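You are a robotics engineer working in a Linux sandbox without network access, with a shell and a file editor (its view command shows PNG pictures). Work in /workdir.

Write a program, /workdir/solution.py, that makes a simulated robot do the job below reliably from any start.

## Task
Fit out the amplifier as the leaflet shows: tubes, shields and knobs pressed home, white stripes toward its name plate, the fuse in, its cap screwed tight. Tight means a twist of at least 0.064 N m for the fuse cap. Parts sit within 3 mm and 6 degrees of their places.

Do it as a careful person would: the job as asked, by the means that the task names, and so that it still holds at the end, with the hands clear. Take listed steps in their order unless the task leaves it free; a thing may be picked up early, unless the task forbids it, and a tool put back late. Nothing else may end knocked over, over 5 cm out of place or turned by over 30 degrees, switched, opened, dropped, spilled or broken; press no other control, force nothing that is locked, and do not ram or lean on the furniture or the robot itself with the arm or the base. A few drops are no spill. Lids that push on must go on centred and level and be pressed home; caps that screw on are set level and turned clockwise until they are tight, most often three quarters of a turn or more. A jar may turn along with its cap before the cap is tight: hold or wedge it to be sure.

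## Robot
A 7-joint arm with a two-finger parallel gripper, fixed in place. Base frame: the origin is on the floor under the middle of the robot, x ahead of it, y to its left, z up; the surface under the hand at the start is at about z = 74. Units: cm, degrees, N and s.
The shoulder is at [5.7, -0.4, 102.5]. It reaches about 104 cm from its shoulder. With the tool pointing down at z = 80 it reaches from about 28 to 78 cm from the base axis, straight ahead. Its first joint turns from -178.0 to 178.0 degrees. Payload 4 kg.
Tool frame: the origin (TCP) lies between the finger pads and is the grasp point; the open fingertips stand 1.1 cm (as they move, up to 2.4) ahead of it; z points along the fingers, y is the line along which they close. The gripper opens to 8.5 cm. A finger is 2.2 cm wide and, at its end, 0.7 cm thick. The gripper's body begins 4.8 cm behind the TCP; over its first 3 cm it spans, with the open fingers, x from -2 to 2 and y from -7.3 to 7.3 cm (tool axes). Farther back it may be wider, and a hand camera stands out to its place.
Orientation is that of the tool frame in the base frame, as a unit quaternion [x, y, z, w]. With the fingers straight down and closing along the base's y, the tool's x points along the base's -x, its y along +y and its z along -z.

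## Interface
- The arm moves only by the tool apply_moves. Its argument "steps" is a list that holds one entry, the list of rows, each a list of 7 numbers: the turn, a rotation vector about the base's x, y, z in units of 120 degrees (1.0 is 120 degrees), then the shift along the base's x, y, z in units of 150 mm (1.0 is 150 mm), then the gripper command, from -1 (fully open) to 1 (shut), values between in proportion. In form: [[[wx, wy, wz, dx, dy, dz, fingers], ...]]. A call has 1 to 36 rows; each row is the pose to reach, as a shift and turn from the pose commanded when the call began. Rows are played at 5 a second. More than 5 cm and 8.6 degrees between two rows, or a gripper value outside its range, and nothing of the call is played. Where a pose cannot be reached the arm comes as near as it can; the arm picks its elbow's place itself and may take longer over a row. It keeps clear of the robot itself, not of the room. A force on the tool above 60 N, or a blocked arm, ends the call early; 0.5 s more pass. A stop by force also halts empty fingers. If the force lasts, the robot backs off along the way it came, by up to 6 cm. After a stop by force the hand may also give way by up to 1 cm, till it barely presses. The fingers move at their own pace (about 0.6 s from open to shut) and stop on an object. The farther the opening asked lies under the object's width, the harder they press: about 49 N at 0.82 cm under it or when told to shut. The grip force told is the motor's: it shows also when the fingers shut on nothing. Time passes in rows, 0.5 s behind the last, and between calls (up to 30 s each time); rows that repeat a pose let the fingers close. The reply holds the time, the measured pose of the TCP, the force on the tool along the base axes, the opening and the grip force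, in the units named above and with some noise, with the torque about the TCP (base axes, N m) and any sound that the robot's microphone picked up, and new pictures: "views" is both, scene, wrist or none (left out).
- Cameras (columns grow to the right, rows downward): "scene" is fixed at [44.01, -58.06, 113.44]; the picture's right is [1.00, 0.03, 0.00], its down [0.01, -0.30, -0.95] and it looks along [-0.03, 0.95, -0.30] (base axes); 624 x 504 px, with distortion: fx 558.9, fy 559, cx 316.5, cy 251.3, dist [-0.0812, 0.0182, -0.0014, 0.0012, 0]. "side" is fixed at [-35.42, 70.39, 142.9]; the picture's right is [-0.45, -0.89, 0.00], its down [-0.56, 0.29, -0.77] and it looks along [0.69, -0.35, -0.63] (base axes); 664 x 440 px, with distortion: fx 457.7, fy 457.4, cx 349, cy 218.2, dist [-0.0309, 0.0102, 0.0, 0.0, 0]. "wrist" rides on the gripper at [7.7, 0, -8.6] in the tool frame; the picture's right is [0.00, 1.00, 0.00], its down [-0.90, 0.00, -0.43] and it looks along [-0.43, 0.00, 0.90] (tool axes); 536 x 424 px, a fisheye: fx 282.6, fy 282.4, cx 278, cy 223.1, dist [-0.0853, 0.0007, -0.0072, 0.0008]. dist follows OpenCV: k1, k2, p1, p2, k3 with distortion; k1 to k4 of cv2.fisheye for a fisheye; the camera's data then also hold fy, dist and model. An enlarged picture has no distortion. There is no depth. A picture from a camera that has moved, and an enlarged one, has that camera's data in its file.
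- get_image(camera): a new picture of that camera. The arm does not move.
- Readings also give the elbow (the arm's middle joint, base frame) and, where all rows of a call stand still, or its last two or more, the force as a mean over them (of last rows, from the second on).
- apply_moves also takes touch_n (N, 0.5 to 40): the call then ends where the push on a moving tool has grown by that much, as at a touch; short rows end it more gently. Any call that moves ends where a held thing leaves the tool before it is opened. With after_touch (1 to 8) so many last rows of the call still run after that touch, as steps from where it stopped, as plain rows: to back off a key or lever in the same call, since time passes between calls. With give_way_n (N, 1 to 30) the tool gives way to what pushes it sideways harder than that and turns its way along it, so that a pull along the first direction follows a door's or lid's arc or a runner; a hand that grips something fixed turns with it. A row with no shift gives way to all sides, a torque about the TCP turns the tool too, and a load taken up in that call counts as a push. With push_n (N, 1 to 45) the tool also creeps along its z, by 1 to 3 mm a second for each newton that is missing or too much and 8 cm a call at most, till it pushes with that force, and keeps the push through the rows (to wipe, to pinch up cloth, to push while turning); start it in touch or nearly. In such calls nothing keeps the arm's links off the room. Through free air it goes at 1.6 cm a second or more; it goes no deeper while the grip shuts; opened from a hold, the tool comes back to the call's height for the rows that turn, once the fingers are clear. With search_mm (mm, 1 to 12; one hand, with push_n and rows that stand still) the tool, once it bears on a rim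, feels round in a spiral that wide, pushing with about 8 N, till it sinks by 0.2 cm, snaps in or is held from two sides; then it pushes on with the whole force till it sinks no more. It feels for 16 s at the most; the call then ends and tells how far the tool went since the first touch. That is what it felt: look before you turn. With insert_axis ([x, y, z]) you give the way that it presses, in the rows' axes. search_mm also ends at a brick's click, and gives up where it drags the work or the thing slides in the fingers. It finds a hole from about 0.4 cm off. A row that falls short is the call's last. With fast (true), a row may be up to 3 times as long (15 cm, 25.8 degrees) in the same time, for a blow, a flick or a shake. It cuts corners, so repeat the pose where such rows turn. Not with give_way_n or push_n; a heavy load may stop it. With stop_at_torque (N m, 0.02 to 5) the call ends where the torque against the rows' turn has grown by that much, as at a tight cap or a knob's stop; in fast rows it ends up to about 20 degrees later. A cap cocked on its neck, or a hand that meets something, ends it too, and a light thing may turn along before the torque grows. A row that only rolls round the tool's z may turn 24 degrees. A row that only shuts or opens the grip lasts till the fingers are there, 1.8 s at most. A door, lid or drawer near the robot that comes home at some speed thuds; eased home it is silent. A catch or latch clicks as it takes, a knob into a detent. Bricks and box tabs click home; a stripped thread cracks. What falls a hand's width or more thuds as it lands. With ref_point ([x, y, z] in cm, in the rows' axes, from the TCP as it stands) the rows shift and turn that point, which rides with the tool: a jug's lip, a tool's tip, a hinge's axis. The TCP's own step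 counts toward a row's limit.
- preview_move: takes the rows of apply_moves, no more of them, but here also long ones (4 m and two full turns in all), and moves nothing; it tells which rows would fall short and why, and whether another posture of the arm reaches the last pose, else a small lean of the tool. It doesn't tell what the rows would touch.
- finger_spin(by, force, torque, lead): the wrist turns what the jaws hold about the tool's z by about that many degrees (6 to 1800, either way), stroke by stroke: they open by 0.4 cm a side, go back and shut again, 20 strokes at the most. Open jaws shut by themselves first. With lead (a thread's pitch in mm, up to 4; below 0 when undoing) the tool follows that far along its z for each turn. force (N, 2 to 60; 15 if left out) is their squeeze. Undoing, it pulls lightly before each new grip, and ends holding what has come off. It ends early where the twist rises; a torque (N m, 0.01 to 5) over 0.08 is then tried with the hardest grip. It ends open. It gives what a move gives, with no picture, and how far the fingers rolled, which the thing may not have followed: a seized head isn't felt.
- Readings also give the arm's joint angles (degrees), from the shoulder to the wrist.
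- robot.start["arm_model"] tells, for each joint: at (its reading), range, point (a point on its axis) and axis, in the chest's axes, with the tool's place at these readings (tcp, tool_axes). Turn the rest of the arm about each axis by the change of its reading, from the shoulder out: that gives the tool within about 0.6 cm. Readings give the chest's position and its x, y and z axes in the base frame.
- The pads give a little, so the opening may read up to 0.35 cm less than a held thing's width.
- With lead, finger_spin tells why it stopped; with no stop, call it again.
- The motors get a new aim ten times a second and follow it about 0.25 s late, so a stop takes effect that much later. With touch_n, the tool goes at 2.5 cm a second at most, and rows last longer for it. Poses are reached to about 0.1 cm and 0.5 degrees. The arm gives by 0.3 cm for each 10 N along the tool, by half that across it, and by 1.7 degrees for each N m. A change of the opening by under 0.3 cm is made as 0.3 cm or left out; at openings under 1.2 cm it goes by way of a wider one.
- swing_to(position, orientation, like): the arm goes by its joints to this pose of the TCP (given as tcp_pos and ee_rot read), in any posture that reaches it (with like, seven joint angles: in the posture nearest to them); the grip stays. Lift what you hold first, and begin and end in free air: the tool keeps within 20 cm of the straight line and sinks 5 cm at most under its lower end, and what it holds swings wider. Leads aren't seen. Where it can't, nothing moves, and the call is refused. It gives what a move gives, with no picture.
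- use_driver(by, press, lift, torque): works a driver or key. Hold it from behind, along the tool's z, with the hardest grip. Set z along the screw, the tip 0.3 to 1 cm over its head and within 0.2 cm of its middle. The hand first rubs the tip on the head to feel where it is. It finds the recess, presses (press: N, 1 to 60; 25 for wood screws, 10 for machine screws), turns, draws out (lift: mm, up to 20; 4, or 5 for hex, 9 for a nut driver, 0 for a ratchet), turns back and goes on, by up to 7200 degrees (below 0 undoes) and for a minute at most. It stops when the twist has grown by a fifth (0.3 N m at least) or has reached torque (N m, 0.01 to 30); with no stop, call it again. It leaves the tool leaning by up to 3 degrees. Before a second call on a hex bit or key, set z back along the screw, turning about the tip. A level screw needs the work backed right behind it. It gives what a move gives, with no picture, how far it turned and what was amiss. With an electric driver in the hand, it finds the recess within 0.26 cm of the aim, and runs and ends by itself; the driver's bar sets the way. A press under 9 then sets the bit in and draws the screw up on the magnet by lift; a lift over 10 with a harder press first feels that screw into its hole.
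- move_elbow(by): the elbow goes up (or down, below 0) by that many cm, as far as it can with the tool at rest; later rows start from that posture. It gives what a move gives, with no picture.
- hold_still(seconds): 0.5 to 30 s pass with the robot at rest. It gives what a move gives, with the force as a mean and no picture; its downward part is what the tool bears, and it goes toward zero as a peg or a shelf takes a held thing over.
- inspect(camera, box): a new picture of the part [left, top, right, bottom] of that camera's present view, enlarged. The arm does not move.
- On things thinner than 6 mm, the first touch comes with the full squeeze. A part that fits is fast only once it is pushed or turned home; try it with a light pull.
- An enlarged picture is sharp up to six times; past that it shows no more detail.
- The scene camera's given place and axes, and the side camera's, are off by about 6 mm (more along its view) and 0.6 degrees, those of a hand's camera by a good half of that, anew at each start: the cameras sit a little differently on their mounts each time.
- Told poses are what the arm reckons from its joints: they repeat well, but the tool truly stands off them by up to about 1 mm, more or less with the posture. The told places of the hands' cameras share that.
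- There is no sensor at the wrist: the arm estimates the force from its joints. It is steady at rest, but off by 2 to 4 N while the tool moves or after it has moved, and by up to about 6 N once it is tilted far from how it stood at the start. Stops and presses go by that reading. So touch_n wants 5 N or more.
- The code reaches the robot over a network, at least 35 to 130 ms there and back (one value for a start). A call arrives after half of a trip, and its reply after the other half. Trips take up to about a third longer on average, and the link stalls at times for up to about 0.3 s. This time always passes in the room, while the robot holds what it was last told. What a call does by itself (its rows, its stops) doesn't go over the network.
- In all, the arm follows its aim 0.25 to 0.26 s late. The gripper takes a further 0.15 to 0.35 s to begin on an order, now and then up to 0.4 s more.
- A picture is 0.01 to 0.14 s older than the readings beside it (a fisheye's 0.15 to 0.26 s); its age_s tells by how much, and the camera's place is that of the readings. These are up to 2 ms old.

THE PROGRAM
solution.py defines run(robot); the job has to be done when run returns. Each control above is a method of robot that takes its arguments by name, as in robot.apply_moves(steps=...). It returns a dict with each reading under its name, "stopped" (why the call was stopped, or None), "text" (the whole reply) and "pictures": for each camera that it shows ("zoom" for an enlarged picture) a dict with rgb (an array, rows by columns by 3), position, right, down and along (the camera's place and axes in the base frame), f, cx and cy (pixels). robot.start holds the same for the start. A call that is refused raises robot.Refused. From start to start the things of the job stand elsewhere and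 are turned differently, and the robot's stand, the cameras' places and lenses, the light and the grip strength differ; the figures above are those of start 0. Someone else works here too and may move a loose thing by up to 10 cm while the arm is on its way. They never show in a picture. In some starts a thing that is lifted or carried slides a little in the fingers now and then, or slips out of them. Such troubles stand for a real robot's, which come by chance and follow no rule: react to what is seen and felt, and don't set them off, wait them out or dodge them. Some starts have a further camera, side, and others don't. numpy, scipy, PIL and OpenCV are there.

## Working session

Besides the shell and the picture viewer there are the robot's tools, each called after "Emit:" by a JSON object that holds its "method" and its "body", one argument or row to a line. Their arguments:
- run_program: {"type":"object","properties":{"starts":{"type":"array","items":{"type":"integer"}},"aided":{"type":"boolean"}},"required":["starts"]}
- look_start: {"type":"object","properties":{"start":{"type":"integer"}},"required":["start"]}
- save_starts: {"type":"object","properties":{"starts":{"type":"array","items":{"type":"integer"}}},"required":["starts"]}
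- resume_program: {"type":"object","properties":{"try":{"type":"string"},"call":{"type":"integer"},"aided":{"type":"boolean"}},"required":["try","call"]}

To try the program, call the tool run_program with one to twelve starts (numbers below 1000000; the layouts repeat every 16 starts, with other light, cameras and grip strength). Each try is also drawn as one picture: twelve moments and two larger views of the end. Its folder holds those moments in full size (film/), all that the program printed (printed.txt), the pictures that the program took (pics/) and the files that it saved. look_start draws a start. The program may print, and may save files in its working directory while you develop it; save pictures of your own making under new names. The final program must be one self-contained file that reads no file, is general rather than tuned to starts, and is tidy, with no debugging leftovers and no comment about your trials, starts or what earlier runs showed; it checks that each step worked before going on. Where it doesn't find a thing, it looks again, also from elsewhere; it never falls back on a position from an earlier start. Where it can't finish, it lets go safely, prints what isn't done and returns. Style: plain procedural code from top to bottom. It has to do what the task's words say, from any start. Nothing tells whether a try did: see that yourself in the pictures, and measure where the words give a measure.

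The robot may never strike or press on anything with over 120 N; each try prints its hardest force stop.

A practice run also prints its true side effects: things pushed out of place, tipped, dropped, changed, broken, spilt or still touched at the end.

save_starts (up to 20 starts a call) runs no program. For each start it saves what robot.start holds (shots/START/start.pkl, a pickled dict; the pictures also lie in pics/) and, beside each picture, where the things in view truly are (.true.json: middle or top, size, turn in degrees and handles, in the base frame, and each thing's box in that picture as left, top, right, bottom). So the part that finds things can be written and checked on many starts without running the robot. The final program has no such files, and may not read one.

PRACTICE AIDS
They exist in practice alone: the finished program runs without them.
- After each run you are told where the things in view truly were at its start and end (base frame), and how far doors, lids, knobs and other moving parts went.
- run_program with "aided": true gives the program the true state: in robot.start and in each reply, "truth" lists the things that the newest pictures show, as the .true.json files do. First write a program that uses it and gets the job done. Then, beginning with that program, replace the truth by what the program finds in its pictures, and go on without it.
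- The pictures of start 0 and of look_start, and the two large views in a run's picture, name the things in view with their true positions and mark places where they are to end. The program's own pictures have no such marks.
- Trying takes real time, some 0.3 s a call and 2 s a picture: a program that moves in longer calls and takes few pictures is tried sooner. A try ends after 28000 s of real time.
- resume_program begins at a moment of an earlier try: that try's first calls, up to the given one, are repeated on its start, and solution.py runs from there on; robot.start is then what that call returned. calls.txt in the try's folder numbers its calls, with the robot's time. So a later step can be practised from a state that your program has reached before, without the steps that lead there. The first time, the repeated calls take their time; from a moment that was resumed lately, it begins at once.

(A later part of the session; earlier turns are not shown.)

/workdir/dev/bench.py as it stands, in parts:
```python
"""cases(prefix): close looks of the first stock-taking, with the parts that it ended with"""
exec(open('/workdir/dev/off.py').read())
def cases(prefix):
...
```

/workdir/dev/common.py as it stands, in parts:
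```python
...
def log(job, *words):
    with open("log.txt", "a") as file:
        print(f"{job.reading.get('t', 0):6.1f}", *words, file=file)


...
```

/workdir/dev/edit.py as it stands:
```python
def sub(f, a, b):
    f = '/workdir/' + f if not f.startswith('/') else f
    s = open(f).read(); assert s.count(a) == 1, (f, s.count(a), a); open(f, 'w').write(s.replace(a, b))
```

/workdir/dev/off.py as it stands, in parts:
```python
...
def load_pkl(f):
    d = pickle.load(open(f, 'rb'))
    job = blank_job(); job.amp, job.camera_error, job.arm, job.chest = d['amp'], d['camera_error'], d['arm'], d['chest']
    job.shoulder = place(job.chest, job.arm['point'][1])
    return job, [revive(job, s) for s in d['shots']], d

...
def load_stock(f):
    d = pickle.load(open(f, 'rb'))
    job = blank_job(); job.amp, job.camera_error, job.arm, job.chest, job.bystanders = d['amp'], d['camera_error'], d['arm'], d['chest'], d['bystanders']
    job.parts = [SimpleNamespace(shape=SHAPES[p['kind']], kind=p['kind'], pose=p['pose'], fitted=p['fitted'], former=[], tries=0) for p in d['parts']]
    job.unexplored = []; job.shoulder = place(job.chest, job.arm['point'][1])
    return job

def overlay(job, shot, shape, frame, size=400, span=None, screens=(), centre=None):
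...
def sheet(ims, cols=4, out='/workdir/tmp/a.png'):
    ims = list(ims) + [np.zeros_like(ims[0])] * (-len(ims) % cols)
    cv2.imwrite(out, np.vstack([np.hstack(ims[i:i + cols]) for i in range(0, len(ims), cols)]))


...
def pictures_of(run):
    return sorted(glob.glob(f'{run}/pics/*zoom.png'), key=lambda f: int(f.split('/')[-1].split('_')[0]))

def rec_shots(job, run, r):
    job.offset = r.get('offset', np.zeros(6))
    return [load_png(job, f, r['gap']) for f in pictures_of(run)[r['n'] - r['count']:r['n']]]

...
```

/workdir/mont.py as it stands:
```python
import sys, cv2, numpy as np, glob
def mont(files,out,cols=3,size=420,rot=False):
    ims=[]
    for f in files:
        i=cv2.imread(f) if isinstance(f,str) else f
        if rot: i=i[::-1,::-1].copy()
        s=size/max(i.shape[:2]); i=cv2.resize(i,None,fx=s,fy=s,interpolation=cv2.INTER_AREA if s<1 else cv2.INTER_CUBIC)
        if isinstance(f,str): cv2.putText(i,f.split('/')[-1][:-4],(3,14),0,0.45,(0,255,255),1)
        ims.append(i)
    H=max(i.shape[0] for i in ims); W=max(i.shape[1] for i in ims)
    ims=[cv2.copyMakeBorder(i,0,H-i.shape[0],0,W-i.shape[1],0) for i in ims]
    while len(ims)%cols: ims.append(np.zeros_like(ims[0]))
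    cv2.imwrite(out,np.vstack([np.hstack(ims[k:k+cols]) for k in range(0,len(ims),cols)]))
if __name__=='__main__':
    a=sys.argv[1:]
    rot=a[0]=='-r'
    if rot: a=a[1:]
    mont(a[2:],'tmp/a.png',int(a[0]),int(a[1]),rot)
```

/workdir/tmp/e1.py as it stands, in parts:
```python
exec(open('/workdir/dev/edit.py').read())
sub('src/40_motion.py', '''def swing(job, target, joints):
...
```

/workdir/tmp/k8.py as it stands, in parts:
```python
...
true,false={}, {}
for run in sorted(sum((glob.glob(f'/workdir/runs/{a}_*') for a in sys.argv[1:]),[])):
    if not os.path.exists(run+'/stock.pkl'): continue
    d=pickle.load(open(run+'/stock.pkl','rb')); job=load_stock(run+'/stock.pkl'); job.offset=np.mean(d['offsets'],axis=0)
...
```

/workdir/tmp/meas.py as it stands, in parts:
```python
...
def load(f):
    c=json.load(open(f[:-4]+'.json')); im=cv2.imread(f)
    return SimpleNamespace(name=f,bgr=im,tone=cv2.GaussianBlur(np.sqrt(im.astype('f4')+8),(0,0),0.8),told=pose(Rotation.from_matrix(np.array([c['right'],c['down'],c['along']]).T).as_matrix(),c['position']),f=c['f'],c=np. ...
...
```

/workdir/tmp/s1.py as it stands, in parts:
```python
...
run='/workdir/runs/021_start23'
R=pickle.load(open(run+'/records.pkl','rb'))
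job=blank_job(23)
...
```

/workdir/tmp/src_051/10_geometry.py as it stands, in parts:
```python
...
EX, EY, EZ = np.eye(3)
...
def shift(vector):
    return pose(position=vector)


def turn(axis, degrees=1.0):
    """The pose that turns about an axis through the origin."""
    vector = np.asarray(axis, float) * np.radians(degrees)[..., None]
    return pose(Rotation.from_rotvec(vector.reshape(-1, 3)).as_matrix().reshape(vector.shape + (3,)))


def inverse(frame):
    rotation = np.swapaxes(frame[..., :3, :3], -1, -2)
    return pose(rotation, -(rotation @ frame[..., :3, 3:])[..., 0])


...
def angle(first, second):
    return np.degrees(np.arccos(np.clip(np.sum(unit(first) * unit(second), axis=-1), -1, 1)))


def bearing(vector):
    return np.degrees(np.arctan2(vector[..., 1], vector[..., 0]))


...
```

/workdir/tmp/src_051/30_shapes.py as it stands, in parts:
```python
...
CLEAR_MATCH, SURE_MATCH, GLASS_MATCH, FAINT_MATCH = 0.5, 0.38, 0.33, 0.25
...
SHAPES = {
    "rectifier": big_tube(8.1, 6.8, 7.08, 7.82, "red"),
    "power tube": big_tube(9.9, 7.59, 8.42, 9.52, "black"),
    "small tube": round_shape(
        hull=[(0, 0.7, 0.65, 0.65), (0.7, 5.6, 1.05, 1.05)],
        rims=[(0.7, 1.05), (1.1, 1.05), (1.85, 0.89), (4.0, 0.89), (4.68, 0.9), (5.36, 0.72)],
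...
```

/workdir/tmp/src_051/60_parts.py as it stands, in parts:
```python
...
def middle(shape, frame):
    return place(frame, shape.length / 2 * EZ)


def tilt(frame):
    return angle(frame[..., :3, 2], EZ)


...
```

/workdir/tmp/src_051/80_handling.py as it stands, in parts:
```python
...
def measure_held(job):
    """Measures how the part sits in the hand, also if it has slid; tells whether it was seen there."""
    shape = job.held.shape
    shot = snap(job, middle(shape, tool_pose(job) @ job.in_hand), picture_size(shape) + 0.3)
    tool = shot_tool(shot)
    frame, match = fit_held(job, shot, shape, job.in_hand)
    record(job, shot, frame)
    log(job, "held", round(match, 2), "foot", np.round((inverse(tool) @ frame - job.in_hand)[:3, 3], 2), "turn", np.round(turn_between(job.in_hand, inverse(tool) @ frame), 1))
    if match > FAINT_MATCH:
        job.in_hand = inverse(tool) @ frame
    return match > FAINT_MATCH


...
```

```bash
cd /workdir && cat src/65_stripes.py src/70_planning.py
```

```text
# ---------------------------------------------------------------- stripes

SPINS = np.arange(0, 360, 2)


def stripe_contrast(job, shot, shape, frame, screens):
    """For each spin of the part: how much whiter the shot is on its stripe than beside it, and how well that shows."""
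    stripe = shape.stripe
    lines = stripe.points + np.multiply.outer([-0.85, -0.25, 0.25, 0.85], stripe.width * EX)[:, None]
    points = place(turn(EZ, SPINS), lines.reshape(-1, 3)).reshape(-1, 3)
    normals = place(turn(EZ, SPINS), np.tile(stripe.normals, (4, 1))).reshape(-1, 3)
    seen = inverse(camera_pose(job, shot)) @ frame
    eye = inverse(seen)[:3, 3]
    weight = np.maximum(np.sum(normals * unit(eye - points), axis=1) - 0.2, 0)
    weight *= in_view(job, shot, place(frame, points), screens) & ~self_hidden(shape, points, eye)
    white = np.log(sample(shot.rgb.min(axis=2), project(shot, place(seen, points))) + 15)
    weight, white = weight.reshape(len(SPINS), 4, -1).min(axis=1), white.reshape(len(SPINS), 4, -1)
    contrast = white[:, 1:3].min(axis=1) - white[:, ::3].max(axis=1)
    return np.sum(weight * contrast, axis=1), weight.sum(axis=1)


def find_stripe(job, shots, part, screens):
    """Spins the part's pose to where the shots show its stripe, or else to the side that they don't show."""
    shape = SHAPES[part.kind]
    contrast, weight = np.sum([stripe_contrast(job, shot, shape, part.pose, screens) for shot in shots], axis=0)
    contrast = ndimage.gaussian_filter1d(contrast / (weight + 0.5), 1, mode="wrap")
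    hidden = -ndimage.gaussian_filter1d(weight, 20, mode="wrap")
    seen = contrast.max() > 0.3
    log(job, "stripe", np.round([contrast.max(), np.max(contrast[np.abs(wrapped(SPINS - SPINS[np.argmax(contrast)])) > 25]), weight[np.argmax(contrast)]], 2))
    part.shape = SimpleNamespace(**{**vars(shape), "stripe_seen": seen})
    part.pose = part.pose @ turn(EZ, SPINS[np.argmax(contrast if seen else hidden)])
    if seen:
        part.pose, _ = fit_part(job, shots, part.shape, part.pose, screens, [0.1, 0.08, 0.06], (0.1, 0.1, 0.1, 2, 2, 5))


def stood_straight(job, shot, shape, frame):
    """The pose of a standing part set plumb, and spun to the two edges of the stripe on its top, if any."""
    frame = shift(middle(shape, frame) - shape.length / 2 * EZ) @ turn(EZ, bearing(frame[:3, 0]))
    if not shape.stripe_seen or shape.stripe.normals[-1, 2] < 0.9:
        return frame
    lines = grid(np.arange(-20, 20.1, 0.25), np.arange(-0.2, 0.201, 0.005))
    flanks = shape.stripe.width * np.array([-0.6, -0.4, 0.4, 0.6])
    probes = grid(flanks, np.linspace(-0.85, -0.2, 14), [shape.length])
    seen = inverse(camera_pose(job, shot)) @ frame @ turn(EZ, lines[:, 0]) @ shift(lines[:, 1:] * EX)
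    white = sample(shot.tone.min(axis=2), project(shot, place(seen, probes))).reshape(len(lines), 4, -1)
    return frame @ turn(EZ, lines[np.argmax(white.sum(axis=2) @ [-1, 1, 1, -1]), 0])


# ---------------------------------------------------------------- choosing grasps

ROLLS = np.arange(0, 360, 15)


def side_grips(shape, pitches, pitch_cost=0.0):
    """Sound ways to hold the part by its sides: the tool's poses in the part's frame, their costs, the width held.

    A pitch is the angle between the hand and the part's axis; 0 takes it from above.
    """
    low, high = shape.grip
    heights = np.linspace(low + 0.2, high - 0.1, 7)
    choices = grid(pitches, heights, [0.3, 0.6, 1.1], [0, 180])
    tools = (shift(choices[:, 1:2] * EZ) @ turn(EY, choices[:, 0]) @ FINGERS_DOWN @ turn(EZ, choices[:, 3])
             @ shift((choices[:, 2:3] - fingertip_reach(shape.width)) * EZ))
    line = np.outer(np.linspace(low, high, 60), EZ)
    x, _, z = np.moveaxis(place(inverse(tools), line) - fingertip_reach(shape.width) * EZ, -1, 0)
    contact = ((np.abs(x) < 1.05) & (z < -0.05) & (z > -3.7)).mean(axis=1) * (high - low)
    points, margins = hand_points(shape.width)
    room = np.minimum(clearance(hull_drums(shape, np.eye(4)), place(tools, points), margins - 0.1 * (margins == 0.1)),
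                      clearance(hand_boxes(shape.width)[:4], place(inverse(tools), hull_points(shape))))
    pitch, depth = choices[:, 0], choices[:, 2]
    cost = 3 / (contact + 0.01) + 0.5 / depth * np.sin(np.radians(pitch)) ** 2 + pitch_cost * pitch
    sound = (room > -0.07) & (contact > 0.65)
    return tools[sound], cost[sound], shape.width


def pinch_grips(shape, pitches, heights):
    """Ways to pinch a thin part that lies flat with the corners of the fingertips, in the same form."""
    choices = grid(pitches, heights, [0, 180])
    tools = (shift(choices[:, 1:2] * EZ - 0.25 * shape.radius * EX) @ turn(EY, choices[:, 0]) @ shift(1.1 * EX)
             @ FINGERS_DOWN @ turn(EZ, choices[:, 2]) @ shift(-fingertip_reach(shape.width) * EZ))
    return tools, 1.3 + np.abs(choices[:, 1] - shape.length / 2), shape.width


def lies_thin(part):
    return part.shape.radius < 0.5 and tilt(part.pose) > 60


def end_grips(shape):
    """Ways to hold a short part by its two ends, in the same form."""
    choices = grid([0.1, 0.5], [0, 180])
    tools = (shift(shape.length / 2 * EZ) @ turn(EY, -90) @ turn(EZ, 90 + choices[:, 1])
             @ shift((choices[:, :1] - fingertip_reach(shape.length)) * EZ))
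    return tools, 4 - 2 * choices[:, 0], shape.length


def pose_costs(job, tools, width, opening, things, care):
    """What it costs to have the hand at each of these poses, shut to the width and open; infinite where it can't be."""
    flat = tools.reshape(-1, 4, 4)
    cost, room = np.full(len(flat), np.inf), np.zeros(len(flat))
    left = np.flatnonzero((flat[:, 2, 2] < -0.3) & (np.abs(flat[:, 2, 1]) < 0.55) & ~failed_before(job, flat))
    tips, (points, margins) = fingertips(width), hand_points(opening)
    margins = np.append(np.zeros(len(tips)), margins - (1 - care) * np.minimum(margins, 0.7))
    points = np.vstack([tips, points])
    for chosen in (slice(len(tips)), slice(None, None, 9), slice(None)):
        room[left] = clearance(things, place(flat[left], points[chosen]), margins[chosen], cap=1.2)
        left = left[room[left] > 0.14]
    if len(left):
        strain = np.maximum(*(postures(job, shift(rise * EZ) @ flat[left])[1] for rise in (0, 4.5)))
        lean = (angle(flat[left, :3, 2], -EZ) / 50) ** 2 + 4 * np.abs(flat[left, 2, 1])
        cost[left] = strain + 0.5 / room[left] + lean
    return cost.reshape(tools.shape[:-2])


def moves(job, part, grips, goals, spin_cost):
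    """The cheapest move to each goal (cost, pose) that the part can reach, spun about its axis; the best first."""
    kinds, kind_cost, width = grips
    things = obstacles(job, [part])
    level = bearing(part.pose[2]) if tilt(part.pose) % 172 > 8 else 0
    grasps = turn(EZ, ROLLS)[None] @ kinds[:, None]
    spins = (ROLLS[None] - ROLLS[:, None] - level) % 360
    found = []
    for tightness, gap, care in ((0, 1.1, 1.0), (1.5, 0.55, 1.0), (5, 0.55, 0.3)):
        if found and found[0].cost < tightness + 7:
            break
        taking = pose_costs(job, part.pose @ turn(EZ, level) @ grasps, width, width + gap, things, care)
        usable = np.isfinite(taking).any(axis=1)
        taking = (taking + kind_cost[:, None] + tightness)[usable]
        for goal_cost, goal in goals if usable.any() else ():
            leaving = pose_costs(job, goal @ grasps[usable], width, width + gap, things, care)
            total = goal_cost + taking[:, :, None] + leaving[:, None] + spin_cost(spins)
            kind, first, last = np.unravel_index(np.argmin(total), total.shape)
            if np.isfinite(total.min()):
                found.append(SimpleNamespace(cost=total.min(), width=width, opening=width + gap,
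                                             grasp=turn(EZ, level) @ grasps[usable][kind, first],
                                             goal=goal @ turn(EZ, spins[first, last])))
        found.sort(key=lambda move: move.cost)
    return found


def free_poses(job, part, stances, count):
    """Some new poses for the part on level, free places that are handy for the arm: (cost, pose).

    A stance is the part's pose over a spot whose x axis points at the robot.
    """
    shape = part.shape
    spots = place(job.amp, grid(np.arange(-46, 47, 1.5), np.arange(-12, 19, 1.5), [0]))
    spots[:, 2] = surface_height(job, spots)
    spots = spots[spots[:, 2] < BLOCK_TOP]
    frames = ((shift(spots) @ turn(EZ, bearing(job.shoulder - spots)))[:, None] @ stances).reshape(-1, 4, 4)
    spots = np.repeat(spots, len(stances), axis=0)
    axis = place(frames, np.outer(np.linspace(0.3, shape.length - 0.3, 5), EZ))
    around = axis[:, :, None] + (shape.radius + 0.8) * ring(np.arange(0, 360, 45))
    level = np.all(surface_height(job, around) == spots[:, 2, None, None], axis=(1, 2))
    others = [(frame, half, is_round) for frame, half, is_round in obstacles(job, [part])
              if is_round or frame[2, 3] + half[2] > RACK_TOP + 1]
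    free = clearance(others, axis, cap=9.0) - shape.radius
    cost = (6 / np.maximum(free, 0.1) + ((np.hypot(*(spots - job.shoulder)[:, :2].T) - 48) / 12) ** 2
            + distance(frames, part.pose) / 50)
    found, used = [], [part.pose] + part.former
    for index in np.flatnonzero(level & (free > 1.2))[np.argsort(cost[level & (free > 1.2)])]:
        if len(found) < count and all(distance(frames[index], frame) + angle(frames[index, :3, 2], frame[:3, 2]) / 8 > 7
                                      for frame in used):
            found.append((cost[index], frames[index]))
            used.append(frames[index])
    return found


def stands(job, part):
    """Upright poses to set the part down in: free holes for a part on pins, else free spots (cost, pose)."""
    if not part.shape.holes:
        return free_poses(job, part, np.eye(4)[None], 5)
    others = [other.pose for other in job.parts if other is not part]
    frames = [in_hole(job, part.shape, hole) for hole in part.shape.holes]
    return [(np.hypot(*frame[:2, 3]) / 20, frame) for frame in frames
            if all(distance(frame, other) > 2.5 for other in others)]


def beds(job, part):
    """Lying poses on free spots, with the part's head to the robot's side (cost, pose)."""
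    lying = turn(EY, part.shape.lie) @ shift(-part.shape.length / 2 * EZ)
    underside = place(lying, hull_points(part.shape))[:, 2].min()
    return free_poses(job, part, shift(-underside * EZ) @ turn(EZ, [-80, -40, 40, 80]) @ lying, 8)


def any_spin(spins):
    return 0 * spins


def stripe_in_line(spins):
    return np.where(spins == 0, 0, np.inf)


def stripe_to_front(spins):
    return np.abs(wrapped(spins)) / 120


def moves_home(job, part, home):
    """Ways to take the part, from above if it stands upright, and bring it to its place."""
    if lies_thin(part):
        grips = pinch_grips(part.shape, [35, 40, 45], part.shape.length - np.array([0.3, 0.5]))
    else:
        grips = side_grips(part.shape, [0] if part.kind == "fuse cap" else [0, 8, 16], pitch_cost=0.25)
    return moves(job, part, grips, [(0, home)], stripe_in_line if part.shape.stripe else any_spin)


def moves_upright(job, part, home):
    """Ways to set the part down on its foot, somewhere else; a thin one goes straight to its place."""
    if lies_thin(part):
        return [] if home is None else moves_home(job, part, home)
    slant = tilt(part.pose)
    grips = side_grips(part.shape, [0, 8, 15, 30, 45] if slant < 60 else [35, 45, 55, 63, 70])
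    goals = [(cost, goal) for cost, goal in stands(job, part) if slant > 8 or distance(goal, part.pose) > 3]
    return moves(job, part, grips, goals, stripe_to_front if part.shape.stripe else any_spin) if slant < 135 else []


def moves_to_bed(job, part):
    """Ways to lay the part down on a free place."""
    shape, goals = part.shape, beds(job, part)
    if lies_thin(part):
        grips = pinch_grips(shape, [70, 88], np.linspace(0.3, shape.length - 0.3, 4))
    else:
        grips = side_grips(shape, [45, 60, 75, 90, 105, 120, 135])
    found = moves(job, part, grips, goals, any_spin)
    if shape.length < FULL_OPENING - 1.5 and not shape.holes and abs(tilt(part.pose) - 90) < 20:
        found += moves(job, part, end_grips(shape), goals, any_spin)
    return sorted(found, key=lambda move: move.cost)


def plan_move(job, part, home=None):
    """The part's next move, or None: home if it is upright, else onto its foot, else to where it can be stood up."""
    if home is not None and tilt(part.pose) < 8 and (part.shape.stripe_seen or not part.shape.stripe):
        for move in moves_home(job, part, home):
            return move
    if lies_thin(part) and not moves_upright(job, part, home):
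        part.pose = end_for_end(part.shape, part.pose)  # a fuse's ends are alike
    upright = moves_upright(job, part, home)
    choices, was = [(move.cost - 3, move) for move in upright[:1]], part.pose
    if not upright or upright[0].cost > 12.5 + 2 * len(part.former):
        for move in moves_to_bed(job, part)[:8]:
            part.pose = move.goal
            choices += [(max(move.cost, following.cost), move) for following in moves_upright(job, part, home)[:1]]
            part.pose = was
            if any(cost < 9.5 for cost, _ in choices):
                break
    return min(choices, key=lambda choice: choice[0])[1] if choices else None
```

```bash
cd /workdir && cat > tmp/k10.py <<'EOF'
exec(open('/workdir/dev/off.py').read())
run='/workdir/runs/'+sys.argv[1]; t0,t1=map(float,sys.argv[2:4])
job=load_stock(run+'/stock.pkl'); ims=[]
for r in pickle.load(open(run+'/records.pkl','rb')):
    if t0<r['t']<t1:
        job.camera_error=r['camera_error']; job.amp=r['amp']
        shape=SimpleNamespace(**{**vars(SHAPES[r['kind']]),'stripe_seen':r['seen']})
        for s in rec_shots(job,run,r)[-1:]:
            im=overlay(job,s,shape,r['frame'],size=380); cv2.putText(im,f"{r['t']:.0f} {'held' if r['held'] else ''}",(3,18),0,0.6,(0,255,255),2); ims.append(im)
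            print(r['t'], np.round(bearing((inverse(r['tool'])@r['frame'])[:3,0]),1), np.round(angle(r['tool'][:3,2],-EZ),1))
sheet(ims,4)
EOF
python3 tmp/k10.py 051_start310 1362 1460
```

```text
1369.1 -76.4 15.7
1384.6 89.6 0.3
1392.1 90.0 0.3
1398.8 89.9 0.1
1430.4 150.1 31.9
1442.7 90.0 0.2
1449.9 89.9 0.2
1452.1 90.0 0.1
```

View /workdir/tmp/a.png

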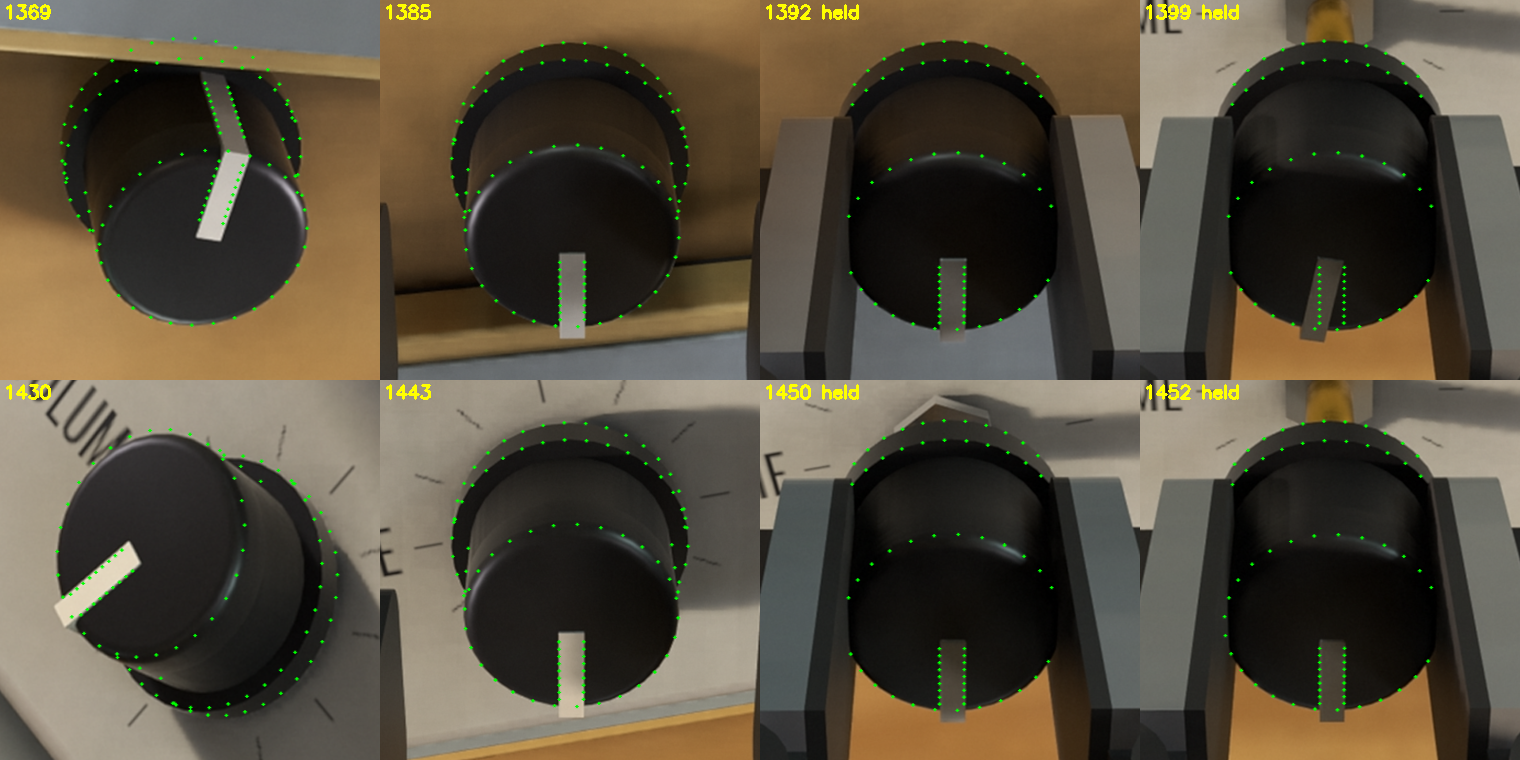

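```bash
cd /workdir && python3 tmp/k10.py 051_start300 285 381; cat > tmp/k11.py <<'EOF'
exec(open('/workdir/dev/off.py').read())
for run in sorted(glob.glob('/workdir/runs/05[01]_*')):
    out=[]
    for r in pickle.load(open(run+'/records.pkl','rb')):
        f=inverse(r['amp'])@r['frame']
        if r['held'] and r['kind'] in('rectifier','power tube','knob') and abs(f[0,3])<15 and tilt(f)<8:
            h=inverse(r['tool'])@r['frame']; out.append(f"{r['kind'][0]}{bearing(-h[:3,1]):.0f}")
    print(run[-3:],' '.join(out))
EOF
python3 tmp/k11.py
```

```text
290.8 -45.2 15.9
298.8 -15.0 0.1
308.2 -15.0 0.1
318.8 -15.0 0.2
351.9 -20.3 15.8
368.9 179.9 0.1
377.9 -180.0 0.1
380.0 -179.9 0.3
288 r-90 p-90 p-90 k60 k-90
289 r-90 p-60 p-90 k-150 k75
290 r-120 p90 p-90 k-165 k165
291 r-90 p-120 p-90 k-135 k-135
292 r-90 p120 p-90 k-46 k-46 k-135
293 r-90 p-90 p-90 k180 k165 k165 k-180 k180 k180
294 r-90 p-90 p-90 k-165 k45
295 r-90 p-90 p-90 k45 k105
296 r-90 p-105 p-90 k165 k-150
297 r60 p-90 p-90 k-165 k30
298 r-90 p-90 p-90 k165 k165 k-90
299 r75 r-90 r-90 p-90 p-90 k165 k105
300 r75 r-90 r-90 p-90 p-90 k-165 k-165 k150
301 r60 p-90 p-90 k165 k-90
302 r-90 p-120 p-90 k-120 k-120 k180
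303 r-90 p-60 p-90 k180 k-135
304 r-90 p-90 p-90 k60 k60
305 r-75 p-60 p-90 k-150 k-90
306 r75 p-120 p-90 k-135 k150
307 r-90 p-60 p-90 k-180 k-120
308 r-90 p-120 p-90 k-46 k-46 k-75
309 r-90 p-90 p-90 k-180 k-165
310 r-90 p-90 p60 k180 k180 k180 k45
311 r-90 p-90 p-90 k45 k105
```

View /workdir/tmp/a.png

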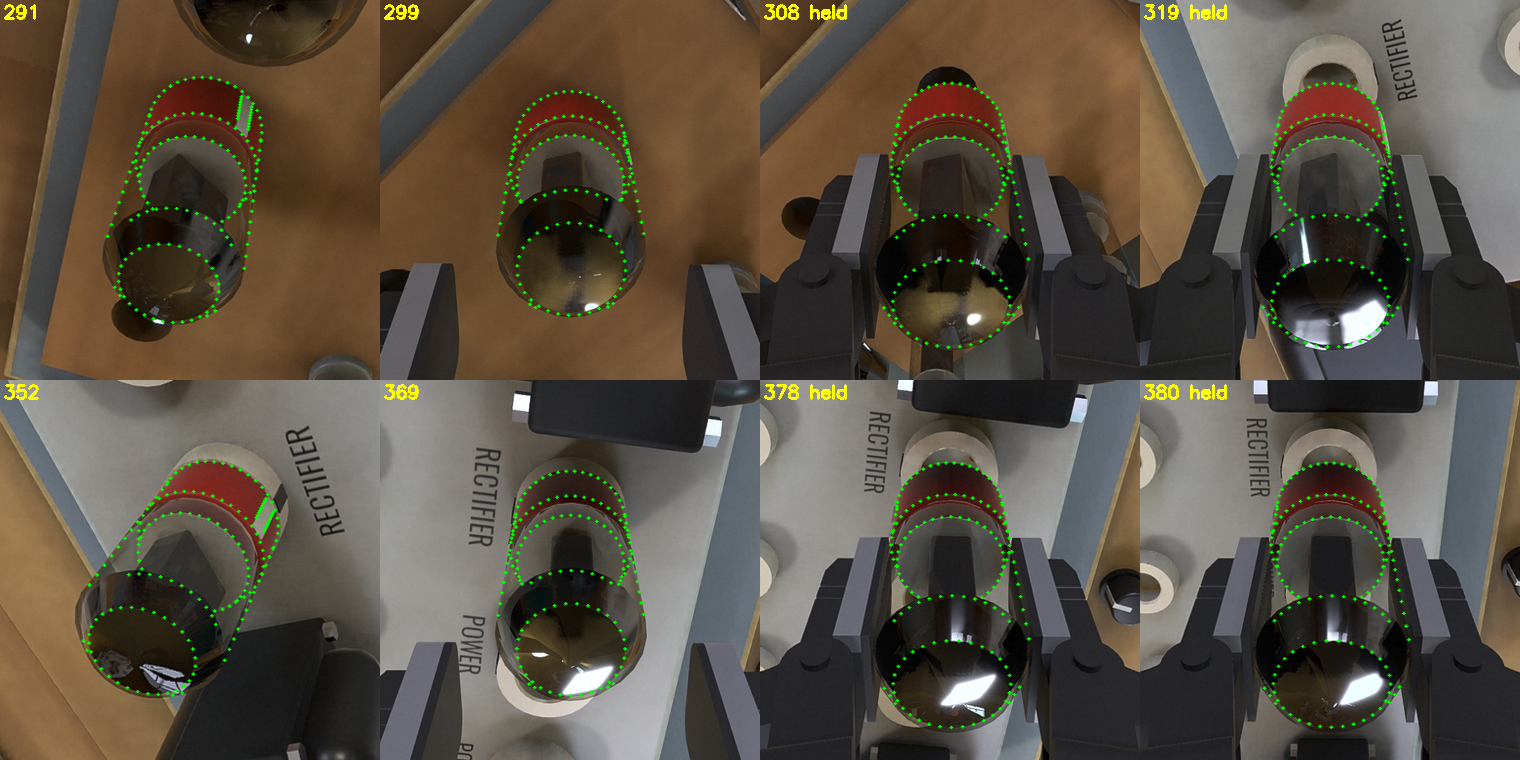

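```bash
cd /workdir && python3 - <<'EOF'
exec(open('dev/edit.py').read())
sub('src/65_stripes.py','''def stood_straight(job, shot, shape, frame):
    """The pose of a standing part set plumb, and spun to the two edges of the stripe on its top, if any."""
    frame = shift(middle(shape, frame) - shape.length / 2 * EZ) @ turn(EZ, bearing(frame[:3, 0]))
    if not shape.stripe_seen or shape.stripe.normals[-1, 2] < 0.9:
        return frame
''','''def spun_to_stripe(job, shot, shape, frame):
    """The part's pose spun to the two edges of the stripe on its top, if it has one there and the shot shows it."""
    if not shape.stripe_seen or shape.stripe.normals[-1, 2] < 0.9 or angle((shot.told - frame)[:3, 3], frame[:3, 2]) > 65:
        return frame
''')
s=open('src/65_stripes.py').read().rstrip()+'''


def stood_straight(job, shot, shape, frame):
    """The pose of a standing part set plumb."""
    plumb = shift(middle(shape, frame) - shape.length / 2 * EZ) @ turn(EZ, bearing(frame[:3, 0]))
    return spun_to_stripe(job, shot, shape, plumb)


'''
open('src/65_stripes.py','w').write(s)
EOF
cat > tmp/k12.py <<'EOF'
exec(open('/workdir/dev/off.py').read())
for run in sorted(sum((glob.glob(f'/workdir/runs/{a}_*') for a in sys.argv[1:]),[])):
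    if not os.path.exists(run+'/records.pkl'): continue
    job=load_stock(run+'/stock.pkl'); out=[]
    for r in pickle.load(open(run+'/records.pkl','rb')):
        if r['held'] and r['kind']=='knob':
            job.camera_error=r['camera_error']; job.amp=r['amp']
            shape=SimpleNamespace(**{**vars(SHAPES['knob']),'stripe_seen':r['seen']})
            s=rec_shots(job,run,r)[-1]
            f=spun_to_stripe(job,s,shape,r['frame']); a=angle((s.told-r['frame'])[:3,3],r['frame'][:3,2])
            out.append(f"{bearing((inverse(r['frame'])@f)[:3,0]):.1f}" + ('' if a<45 else f'({a:.0f}{"s" if r["seen"] else ""})'))
    print(run[-3:],' '.join(out),flush=True)
EOF
timeout 570 python3 tmp/k12.py 050 051 028 030
```

```text
Traceback (most recent call last):
  File "/workdir/tmp/k12.py", line 9, in <module>
    s=rec_shots(job,run,r)[-1]
      ~~~~~~~~~~~~~~~~~~~~^^^^
IndexError: list index out of range
```

```bash
cd /workdir && python3 - <<'EOF'
exec(open('/workdir/dev/off.py').read())
for run in sorted(glob.glob('/workdir/runs/05[01]_*')):
    R=pickle.load(open(run+'/records.pkl','rb')); print(run[-3:],R[-1]['n'],len(pictures_of(run)))
EOF
sed -i "s/if r\['held'\] and r\['kind'\]=='knob':/if r['held'] and r['kind']=='knob' and r['n']<=len(pictures_of(run)):/" tmp/k12.py; timeout 570 python3 tmp/k12.py 050 051 028 030
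```

```text
288 150 151
289 157 158
290 155 156
291 175 176
292 162 163
293 257 258
294 149 150
295 142 143
296 147 148
297 142 143
298 159 160
299 159 160
300 148 149
301 161 162
302 149 150
303 155 156
304 158 159
305 133 134
306 139 140
307 152 153
308 179 180
309 148 149
310 151 152
311 149 150
104 
115 
116 
119 
120 
122 
123 
124 
126 
127 
144 
145 
147 
149 
150 
151 
153 
155 
156 
158 
288 0.5 1.7 -0.5 -0.2
289 -0.0 -0.3 -0.0 -0.5
290 -0.5 -0.5 0.0 -0.2
291 -0.3 0.2 1.7 0.7
292 -1.5(47s) -3.7(47s) 0.0(135) 0.0(135) -0.0 -0.0 0.2 0.2
293 0.3 11.3 0.8 -1.5 -1.8 -2.8 0.3 12.3 1.0 0.8
294 -0.3 -0.5 0.2 -0.0 0.5 0.5
295 0.2 0.5 -0.2 -0.5
296 0.3 0.0 -0.0 -0.0
297 0.2 0.2 -0.0 -0.3
298 -0.5 -0.7 0.5 -0.5
299 0.2 0.3 -0.7 0.0 0.5
300 0.5 -0.0 0.0 -0.7
301 0.5 0.3 -6.0 -5.7 -0.2 -0.5
302 -0.5 -0.3 0.0 -0.5
303 0.0 0.5 0.2 0.5
304 0.7 0.7 0.2 -0.0 -0.0 0.2 -0.0
305 -0.0 -0.0 -0.5 -0.5
306 0.7 0.7 0.0 0.0
307 -0.0 -0.5 0.7 0.2
308 -1.5(47s) -2.2(47s) 0.0(135s) 0.0(135s) -0.0 0.0(86) 0.0(86) 0.0(63) 0.0(63) -11.8 -12.5 0.3 0.0
309 -0.3 -0.3 -0.0 -0.0 -0.0 0.2
310 0.0 -10.8 0.0 0.3 -0.3 0.2
311 0.2 0.5 -0.2 0.0
```

```bash
cd /workdir && python3 - <<'EOF'
exec(open('dev/edit.py').read())
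sub('src/80_handling.py','''    """Measures how the part sits in the hand, also if it has slid; tells whether it was seen there."""''',
'''    """Measures how the part sits in the hand, also if it has slid or spun; tells whether it was seen there."""''')
sub('src/80_handling.py','''        job.in_hand = inverse(tool) @ frame
    return match > FAINT_MATCH''','''        spun = spun_to_stripe(job, shot, shape, frame)
        log(job, "spun", round(bearing((inverse(frame) @ spun)[:3, 0]), 1)) if spun is not frame else None
        job.in_hand = inverse(tool) @ (spun if angle(spun[:3, 0], frame[:3, 0]) > 3 else frame)
    return match > FAINT_MATCH''')
sub('src/65_stripes.py','''    if not shape.stripe_seen or shape.stripe.normals[-1, 2] < 0.9 or angle((shot.told - frame)[:3, 3], frame[:3, 2]) > 65:
''','''    from_above = angle((shot.told - frame)[:3, 3], frame[:3, 2]) < 70
    if not (shape.stripe_seen and shape.stripe.normals[-1, 2] > 0.9 and from_above):
''')
EOF
grep -n "measure_held" src/*.py; awk '$1>620 && $1<720' runs/051_start309/log.txt | cut -c1-230; awk '$1>1180 && $1<1212' runs/051_start304/log.txt | cut -c1-200
```

```text
src/80_handling.py:111:    measure_held(job)
src/80_handling.py:127:def measure_held(job):
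src/80_handling.py:153:    measure_held(job)
src/80_handling.py:168:    measure_held(job)
src/80_handling.py:183:        measure_held(job)
 621.1 unloaded [0.04, -1.78, 80.45] F [-1.3, 0.5, 2.4] T [-0.1, -0.01, 0.05] gap 2.05 stop: None []
 627.9 check 0.6 [0.   0.02 0.  ] 0.1 foot [0.0, -1.78, 80.4] tilt 0.0 az 0 spin 0.0
 627.9 ===== small tube (5.5, -1.8, 81.1)
 627.9 move: pitch 0 cost 2.0 open 1.1 to [ 5.5 -1.8 80.4] tilt 0
 636.8 last look 0.71 [-0.04  0.01 -0.  ] [-0. -0.  0.]
 643.1 shut 2.05 41.6 [0.1, -0.7, 0.7] [-0.02  0.01 -0.01]
 645.4 held 0.59 foot [ 0.   -0.03  0.  ] turn [-0.  0. -0.]
 655.6 held 0.47 foot [ 0.03 -0.01  0.13] turn [0.1 0.  0. ]
 659.7 touch [5.48, -1.75, 80.92] F [-0.9, -1.5, 3.0] T [0.3, -0.02, 0.14] gap 2.05 stop: stopped in row 10: the force on the tool changed by as much as was asked; the commanded pose now lies on the row's line, as far along as the
 661.8 nudged {} [5.48, -1.71, 80.91] F [-0.9, -2.0, 9.0] T [0.51, 0.02, 0.18] gap 2.05 stop: None []
 680.3 nudged {'search_mm': 5} [5.51, -1.72, 80.91] F [6.8, 6.9, 8.0] T [0.32, -0.08, -0.03] gap 2.05 stop: None ['the tool went since the first touch: [-0.08, -0.11, 0.0]']
 682.9 held 0.44 foot [ 0.01 -0.    0.35] turn [0. 0. 0.]
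 684.4 straightened [5.53, -1.76, 80.58] F [7.7, 4.0, 0.0] T [0.56, -0.32, -0.07] gap 2.05 stop: None []
 686.1 push 14 [5.49, -1.72, 80.44] F [3.7, 6.0, 13.7] T [0.39, -0.15, -0.06] gap 2.05 stop: None ['heard: snap']
 687.7 unloaded [5.5, -1.73, 80.44] F [7.2, 7.3, 1.8] T [0.38, -0.3, -0.06] gap 2.05 stop: None []
 699.0 check 0.61 [-0.02  0.04  0.01] 0.0 foot [5.48, -1.76, 80.41] tilt 0.0 az 0 spin 0.0
 699.0 ===== shield (-5.5, -1.8, 81.1)
 707.3 located shield 0.24 0.27
 707.3 better 0.75 0.35 5.0
 707.3 foot [21.28, -14.91, 76.62] tilt 89.8 az 41 spin -30.0
 707.3 move: pitch 45 cost 7.6 open 1.1 to [45.5 -4.5 74. ] tilt 0
1188.9 held 0.57 foot [ 0. -0. -0.] turn [-0.  -0.3 -0. ]
1192.5 touch [27.44, -8.59, 76.32] F [0.1, 0.8, 6.2] T [-0.1, 0.29, 0.14] gap 2.29 stop: None []
1197.9 short 9.06 [ 16.6 -47.4  94.7] chest axes: [[1.0, 0.0, 0.0], [0.0, 1.0, 0.0], [0.0, 0.0, 1.0]]
1206.9 located fuse cap 0.32 0.05
1206.9 better 0.79 0.35 3.0
1206.9 foot [27.29, -8.29, 76.32] tilt 89.9 az -166 spin -161.0
1206.9 move: pitch 63 cost 9.9 open 1.1 to [ 38. -12.  74.] tilt 0
```

```bash
cd /workdir && cat src/10_geometry.py src/20_kinematics.py src/55_amplifier.py
```

```text
# ---------------------------------------------------------------- geometry

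EX, EY, EZ = np.eye(3)


def unit(v):
    v = np.asarray(v, float)
    return v / np.maximum(np.linalg.norm(v, axis=-1, keepdims=True), 1e-12)


def pose(rotation=np.eye(3), position=(0, 0, 0)):
    """One 4 x 4 pose, or a stack of them."""
    rotation, position = np.asarray(rotation, float), np.asarray(position, float)
    result = np.zeros(np.broadcast_shapes(rotation.shape[:-2], position.shape[:-1]) + (4, 4))
    result[..., :3, :3], result[..., :3, 3], result[..., 3, 3] = rotation, position, 1
    return result


def shift(vector):
    return pose(position=vector)


def turn(axis, degrees=1.0):
    """The pose that turns about an axis through the origin."""
    vector = np.asarray(axis, float) * np.radians(degrees)[..., None]
    return pose(Rotation.from_rotvec(vector.reshape(-1, 3)).as_matrix().reshape(vector.shape + (3,)))


def inverse(frame):
    rotation = np.swapaxes(frame[..., :3, :3], -1, -2)
    return pose(rotation, -(rotation @ frame[..., :3, 3:])[..., 0])


def place(frame, points):
    """Points of a frame (or of each frame of a stack) in its parent's axes."""
    points = np.asarray(points, float)
    if points.ndim == 1:
        return frame[..., :3, :3] @ points + frame[..., :3, 3]
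    return points @ np.swapaxes(frame[..., :3, :3], -1, -2) + frame[..., None, :3, 3]


def twist(step):
    """The pose for a small step: three shifts in cm, then three turns in degrees."""
    return shift(step[:3]) @ turn(step[3:])


def turn_between(first, second):
    """The rotation vector in degrees that takes the first orientation to the second."""
    change = second[..., :3, :3] @ np.swapaxes(first[..., :3, :3], -1, -2)
    return Rotation.from_matrix(change.reshape(-1, 3, 3)).as_rotvec(degrees=True).reshape(change.shape[:-1])


def angle(first, second):
    return np.degrees(np.arccos(np.clip(np.sum(unit(first) * unit(second), axis=-1), -1, 1)))


def bearing(vector):
    return np.degrees(np.arctan2(vector[..., 1], vector[..., 0]))


def wrapped(degrees):
    return (degrees + 180) % 360 - 180


def ring(degrees):
    """Level unit vectors with these bearings."""
    radians = np.radians(degrees)
    return np.stack([np.cos(radians), np.sin(radians), np.zeros_like(radians)], axis=-1)


def grid(*ranges):
    """All combinations of the given values, one to a row."""
    return np.stack(np.meshgrid(*ranges, indexing="ij"), axis=-1).reshape(-1, len(ranges)).astype(float)


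def distance(first, second):
    return np.linalg.norm(first[..., :3, 3] - second[..., :3, 3], axis=-1)


def between(first, second, step=3.0, step_degrees=6.0):
    """Poses along the straight way from the first pose (left out) to the second."""
    rotation = turn_between(first, second)
    count = int(np.ceil(max(distance(first, second) / step, np.linalg.norm(rotation) / step_degrees, 1)))
    share = np.arange(1, count + 1)[:, None] / count
    return pose((turn(rotation * share) @ first)[:, :3, :3], first[:3, 3] + share * (second - first)[:3, 3])


# ---------------------------------------------------------------- the arm's joints

JOINT_MARGIN = np.array([10, 10, 10, 12, 12, 7, 14])
# For each joint, the range that it works well in and how many degrees beyond it cost one unit.
# Past the first joint's range, the upper arm has to dodge the mast on the robot's stand; the steeper it is, the sooner.
EASY_JOINTS = np.array([[-120, 100, 6], [-90, 90, 30], [-60, 60, 30], [30, 150, 15], [-70, 70, 40], [25, 100, 11],
                        [-130, 130, 30]])
FINGERS_DOWN = turn(EY, 180)


def arm_chain(job, joints):
    """For a stack of joint angles: the tool's poses, and each joint's point and axis."""
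    model = job.arm
    frame = np.tile(job.chest, (len(joints), 1, 1))
    points, axes = [], []
    for index, (point, axis) in enumerate(zip(model["point"], unit(model["axis"]))):
        points.append(place(frame, point))
        axes.append(frame[:, :3, :3] @ axis)
        frame = frame @ shift(point) @ turn(axis, joints[:, index] - model["at"][index]) @ shift(-point)
    return frame @ pose(model["tool_axes"].T, model["tcp"]), np.stack(points, 1), np.stack(axes, 1)


def solve_joints(job, targets, joints):
    """Joint angles near the given ones for each target pose, and whether they reach it well inside their ranges."""
    joints = np.array(np.broadcast_to(joints, (len(targets), 7)), float)
    ease = np.array([1, 1, 0.25, 1, 1, 1, 1])
    for _ in range(16):
        tools, points, axes = arm_chain(job, joints)
        error = np.hstack([(targets - tools)[:, :3, 3] / 30, np.radians(turn_between(tools, targets))])
        jacobian = np.concatenate([np.cross(axes, tools[:, None, :3, 3] - points) / 30, axes], axis=2) * ease[:, None]
        normal = np.swapaxes(jacobian, 1, 2) @ jacobian + 0.002 * np.eye(6)
        step = np.degrees(jacobian @ np.linalg.solve(normal, error[..., None]))[..., 0] * ease
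        joints = wrapped(joints + step * np.minimum(1, 35 / (np.abs(step).max(axis=1, keepdims=True) + 1e-9)))
    low, high = job.arm["range"].T
    inside = np.all((joints > low + JOINT_MARGIN) & (joints < high - JOINT_MARGIN), axis=1)
    return joints, inside & (np.abs(error).max(axis=1) < 0.004)


def postures(job, targets):
    """Elbow-up joint angles for each target pose, and a cost that is infinite out of reach."""
    wrists = place(targets, [0, 0, -31]) - job.shoulder
    joints = np.tile([0.0, 35, 0, 80, 0, 65, 0], (len(targets), 1))
    joints[:, 0] = bearing(wrists)
    tools = arm_chain(job, joints)[0]
    joints[:, 6] = -np.sum(turn_between(tools, targets) * tools[:, :3, 2], axis=1)
    joints, reached = solve_joints(job, targets, joints)
    low, high, slack = EASY_JOINTS.T
    high = high - np.outer(np.clip(45 - joints[:, 1], 0, 18), np.eye(7)[0])
    strain = np.sum(np.abs(joints - np.clip(joints, low, high)) / slack, axis=1)
    return joints, np.where(reached & (joints[:, 5] > 8) & (joints[:, 0] < 116), strain, np.inf)


# ---------------------------------------------------------------- finding the amplifier

def socket_edges(eye):
    """The outer rims of the six sockets' tops, in the amplifier's frame."""
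    spokes = ring(np.arange(0, 360, 10))
    points = [spot + spokes * shape.radius for shape, spot in FITTINGS[:6]]
    return np.vstack(points), np.tile(np.cross(EZ, spokes), (6, 1))


def guess_amplifier(job, shot):
    """The likeliest poses of the amplifier in one wide picture, from the pattern of its sockets."""
    cell, count = 0.25, 400
    origin = shot.told[:3, 3] * [1, 1, 0] - cell * count / 2 * np.array([1, 1, 0])
    cells = origin + np.pad(grid(np.arange(count), np.arange(count)) * cell, ((0, 0), (0, 1)))
    to_camera = inverse(camera_pose(job, shot))
    roundness = {}
    for shape, spot in FITTINGS[0], FITTINGS[3]:
        total = 0
        for radius in shape.radius, shape.rims[:, 1].min():
            for spoke in ring(np.arange(0, 360, 30)):
                pixels, normals = drawn(shot, place(to_camera, cells + spoke * radius + spot[2] * EZ),
                                        to_camera[:3, :3] @ np.cross(EZ, spoke))
                total = total + edge_match(shot, pixels, normals, blur=0.7)
        roundness[shape.radius] = cv2.dilate(np.sqrt(np.maximum(total, 0)).reshape(count, count), np.ones((2, 2)))
    guesses = []
    for heading in range(0, 360, 3):
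        total = sum(np.roll(roundness[shape.radius], -np.round(place(turn(EZ, heading), spot)[:2] / cell).astype(int),
                            axis=(0, 1)) for shape, spot in FITTINGS[:6])
        guesses.append((total.max(), shift(cells[np.argmax(total)]) @ turn(EZ, heading)))
    return [frame for _, frame in sorted(guesses, key=lambda guess: -guess[0])[:4]]


def fit_amplifier(job, shots, frame, reaches):
    """The amplifier's pose near the given one that suits the shots, and how well its sockets match there."""
    def placed(values):
        return frame @ twist([values[0], values[1], values[2], 0, 0, values[3]])

    outline = visible_outline(job, socket_edges, [])
    frame = placed(fit_outline(shots, outline, lambda values: in_cameras(job, shots, placed(values)),
                               [1, 1, 0.5, 3], reaches))
    matches = outline_matches(shots, outline, in_cameras(job, shots, frame))
    return frame, matches.sum() / max(len(matches), 100 * len(shots))


def spot_amplifier(job, shot, reaches):
    """The amplifier's pose that suits one picture best, and its match."""
    fits = [fit_amplifier(job, [shot], guess, reaches) for guess in guess_amplifier(job, shot)]
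    return max(fits, key=lambda fit: fit[1])


def calibrate(job, shots):
    """Fits how the hand camera truly sits, together with the amplifier's pose; tells how well the sockets match."""
    outline = visible_outline(job, socket_edges, [])
    sockets = BIG_SOCKETS + SMALL_SOCKETS
    seen = []
    for shot, frame in zip(shots, in_cameras(job, shots, job.amp)):
        frame, _ = fit_amplifier(job, [shot], shift(best_slide(shot, outline, frame, 1.8)) @ job.amp, [0.2, 0.15, 0.1])
        seen.append(unit(place(in_cameras(job, [shot], frame)[0], sockets)))
    amp = pose(job.amp[:3, :3], job.amp[:3, 3] * [1, 1, 0])
    spread = np.array([0.4, 0.4, 0.5, 0.5, 0.5, 0.5, 1, 1, 0.03, 2])

    def placing(values):
        job.camera_error = twist(values[:6])
        job.amp = amp @ twist([values[6], values[7], values[8], 0, 0, values[9]])
        return in_cameras(job, shots, job.amp)

    def misfit(values):
        return np.append(800 * (unit(place(placing(values), sockets)) - seen), values / spread)

    rough = least_squares(misfit, np.zeros(10), loss="soft_l1").x
    values = fit_outline(shots, outline, placing, spread, [0.15, 0.1, 0.08, 0.06], rough)
    return min(outline_matches([shot], outline, [frame]).mean() for shot, frame in zip(shots, placing(values)))


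def wide_views(job):
    """Wide pictures from where the hand stands, then from high above the table, all round the robot's front."""
    yield job.lens
    here = bearing(job.aim[:3, 3])
    for heading in sorted(range(-90, 91, 30), key=lambda heading: abs(heading - here)):
        travel(job, aloft(job, heading) @ turn(EY, 20))
        rest(job)
        yield read_picture(job, job.robot.get_image(camera="wrist")["pictures"]["wrist"])


def find_amplifier(job):
    """Finds the amplifier by its sockets, and calibrates the hand camera on them."""
    for shot in wide_views(job):
        frame, match = spot_amplifier(job, shot, [0.6, 0.4, 0.3])
        if match < 0.35:
            continue
        sockets = place(frame, [0, 2, 81.3])
        overview = look_at(job, sockets, 13, 36)
        frame, match = spot_amplifier(job, overview, [0.6, 0.4, 0.2])
        if match < 0.45:
            continue
        unknown, job.amp, sockets = job.unexplored, frame, place(frame, [0, 2, 81.3])
        job.unexplored = [box(frame, (-80, 80), (20, 80), (0, 102)), box(frame, (-80, -19), (-40, 20), (0, 88)),
                          box(frame, (19, 80), (-40, 20), (0, 88))]
        outward = bearing(sockets - job.shoulder)
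        side = 1 if job.reading["joint angles"][6] > 0 else -1
        shots = [overview]
        for heading, height, reach in ((125, 45, 25), (70, 75, 22), (0, 55, 26), (-70, 45, 23), (-125, 70, 30)):
            way = ring(outward + side * heading) + np.tan(np.radians(height)) * EZ
            shots.append(look_at(job, sockets, 9, reach, way, eagerness=4))
        if calibrate(job, shots) > 0.45:
            return
        job.amp, job.unexplored, job.camera_error = None, unknown, np.eye(4)
    raise Trouble("the amplifier was not found")


def align_amplifier(job, shots):
    """Refines the amplifier's turn about its sockets on the tube rack and the fuse block, far out on its board."""
    tops = [np.array([[left, front, top], [right, front, top], [right, back, top], [left, back, top]])
            for (left, right), (front, back), top in SURFACES[2:4]]
    edges = [np.vstack(column) for column in zip(*(polygon_outline(corners, 0.3) for corners in tops))]
    pivot = job.amp @ shift(2 * EY)

    def placed(values):
        return pivot @ turn(EZ, values[0]) @ shift(-2 * EY)

    job.amp = placed(fit_outline(shots, visible_outline(job, lambda eye: edges, []),
                                 lambda values: in_cameras(job, shots, placed(values)), [0.5], [0.4, 0.3, 0.2, 0.15]))


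def find_polygon(job, shots, corners, xs, ys, headings):
    """The pose, among these places in the amplifier's frame, of a thing with this rim; None if it is not there."""
    points, directions = polygon_outline(corners, 3.0)
    choices = grid(xs, ys, headings)
    frames = job.amp @ shift(choices * [1, 1, 0]) @ turn(EZ, choices[:, 2])
    total = np.zeros(len(frames))
    for shot in shots:
        for batch in np.array_split(np.arange(len(frames)), 40):
            seen = inverse(camera_pose(job, shot)) @ frames[batch]
            pixels, normals = drawn(shot, place(seen, points), directions @ np.swapaxes(seen[:, :3, :3], 1, 2))
            total[batch] += edge_match(shot, pixels, normals, blur=shot.focus[0] / 110).sum(axis=1)
    outline = visible_outline(job, lambda eye: polygon_outline(corners, 1.0), [])
    fits = []
    for frame in frames[np.argsort(-total)[:6]]:
        def placed(values):
            return frame @ twist([values[0], values[1], 0, 0, 0, values[2]])

        frame = placed(fit_outline(shots, outline, lambda values: in_cameras(job, shots, placed(values)),
                                   [1, 1, 3], [0.8, 0.6, 0.3]))
        matches = outline_matches(shots, outline, in_cameras(job, shots, frame))
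        fits.append((matches.sum() / max(len(matches), 80), frame))
    match, frame = max(fits, key=lambda fit: fit[0])
    return frame if match > 0.4 else None
```

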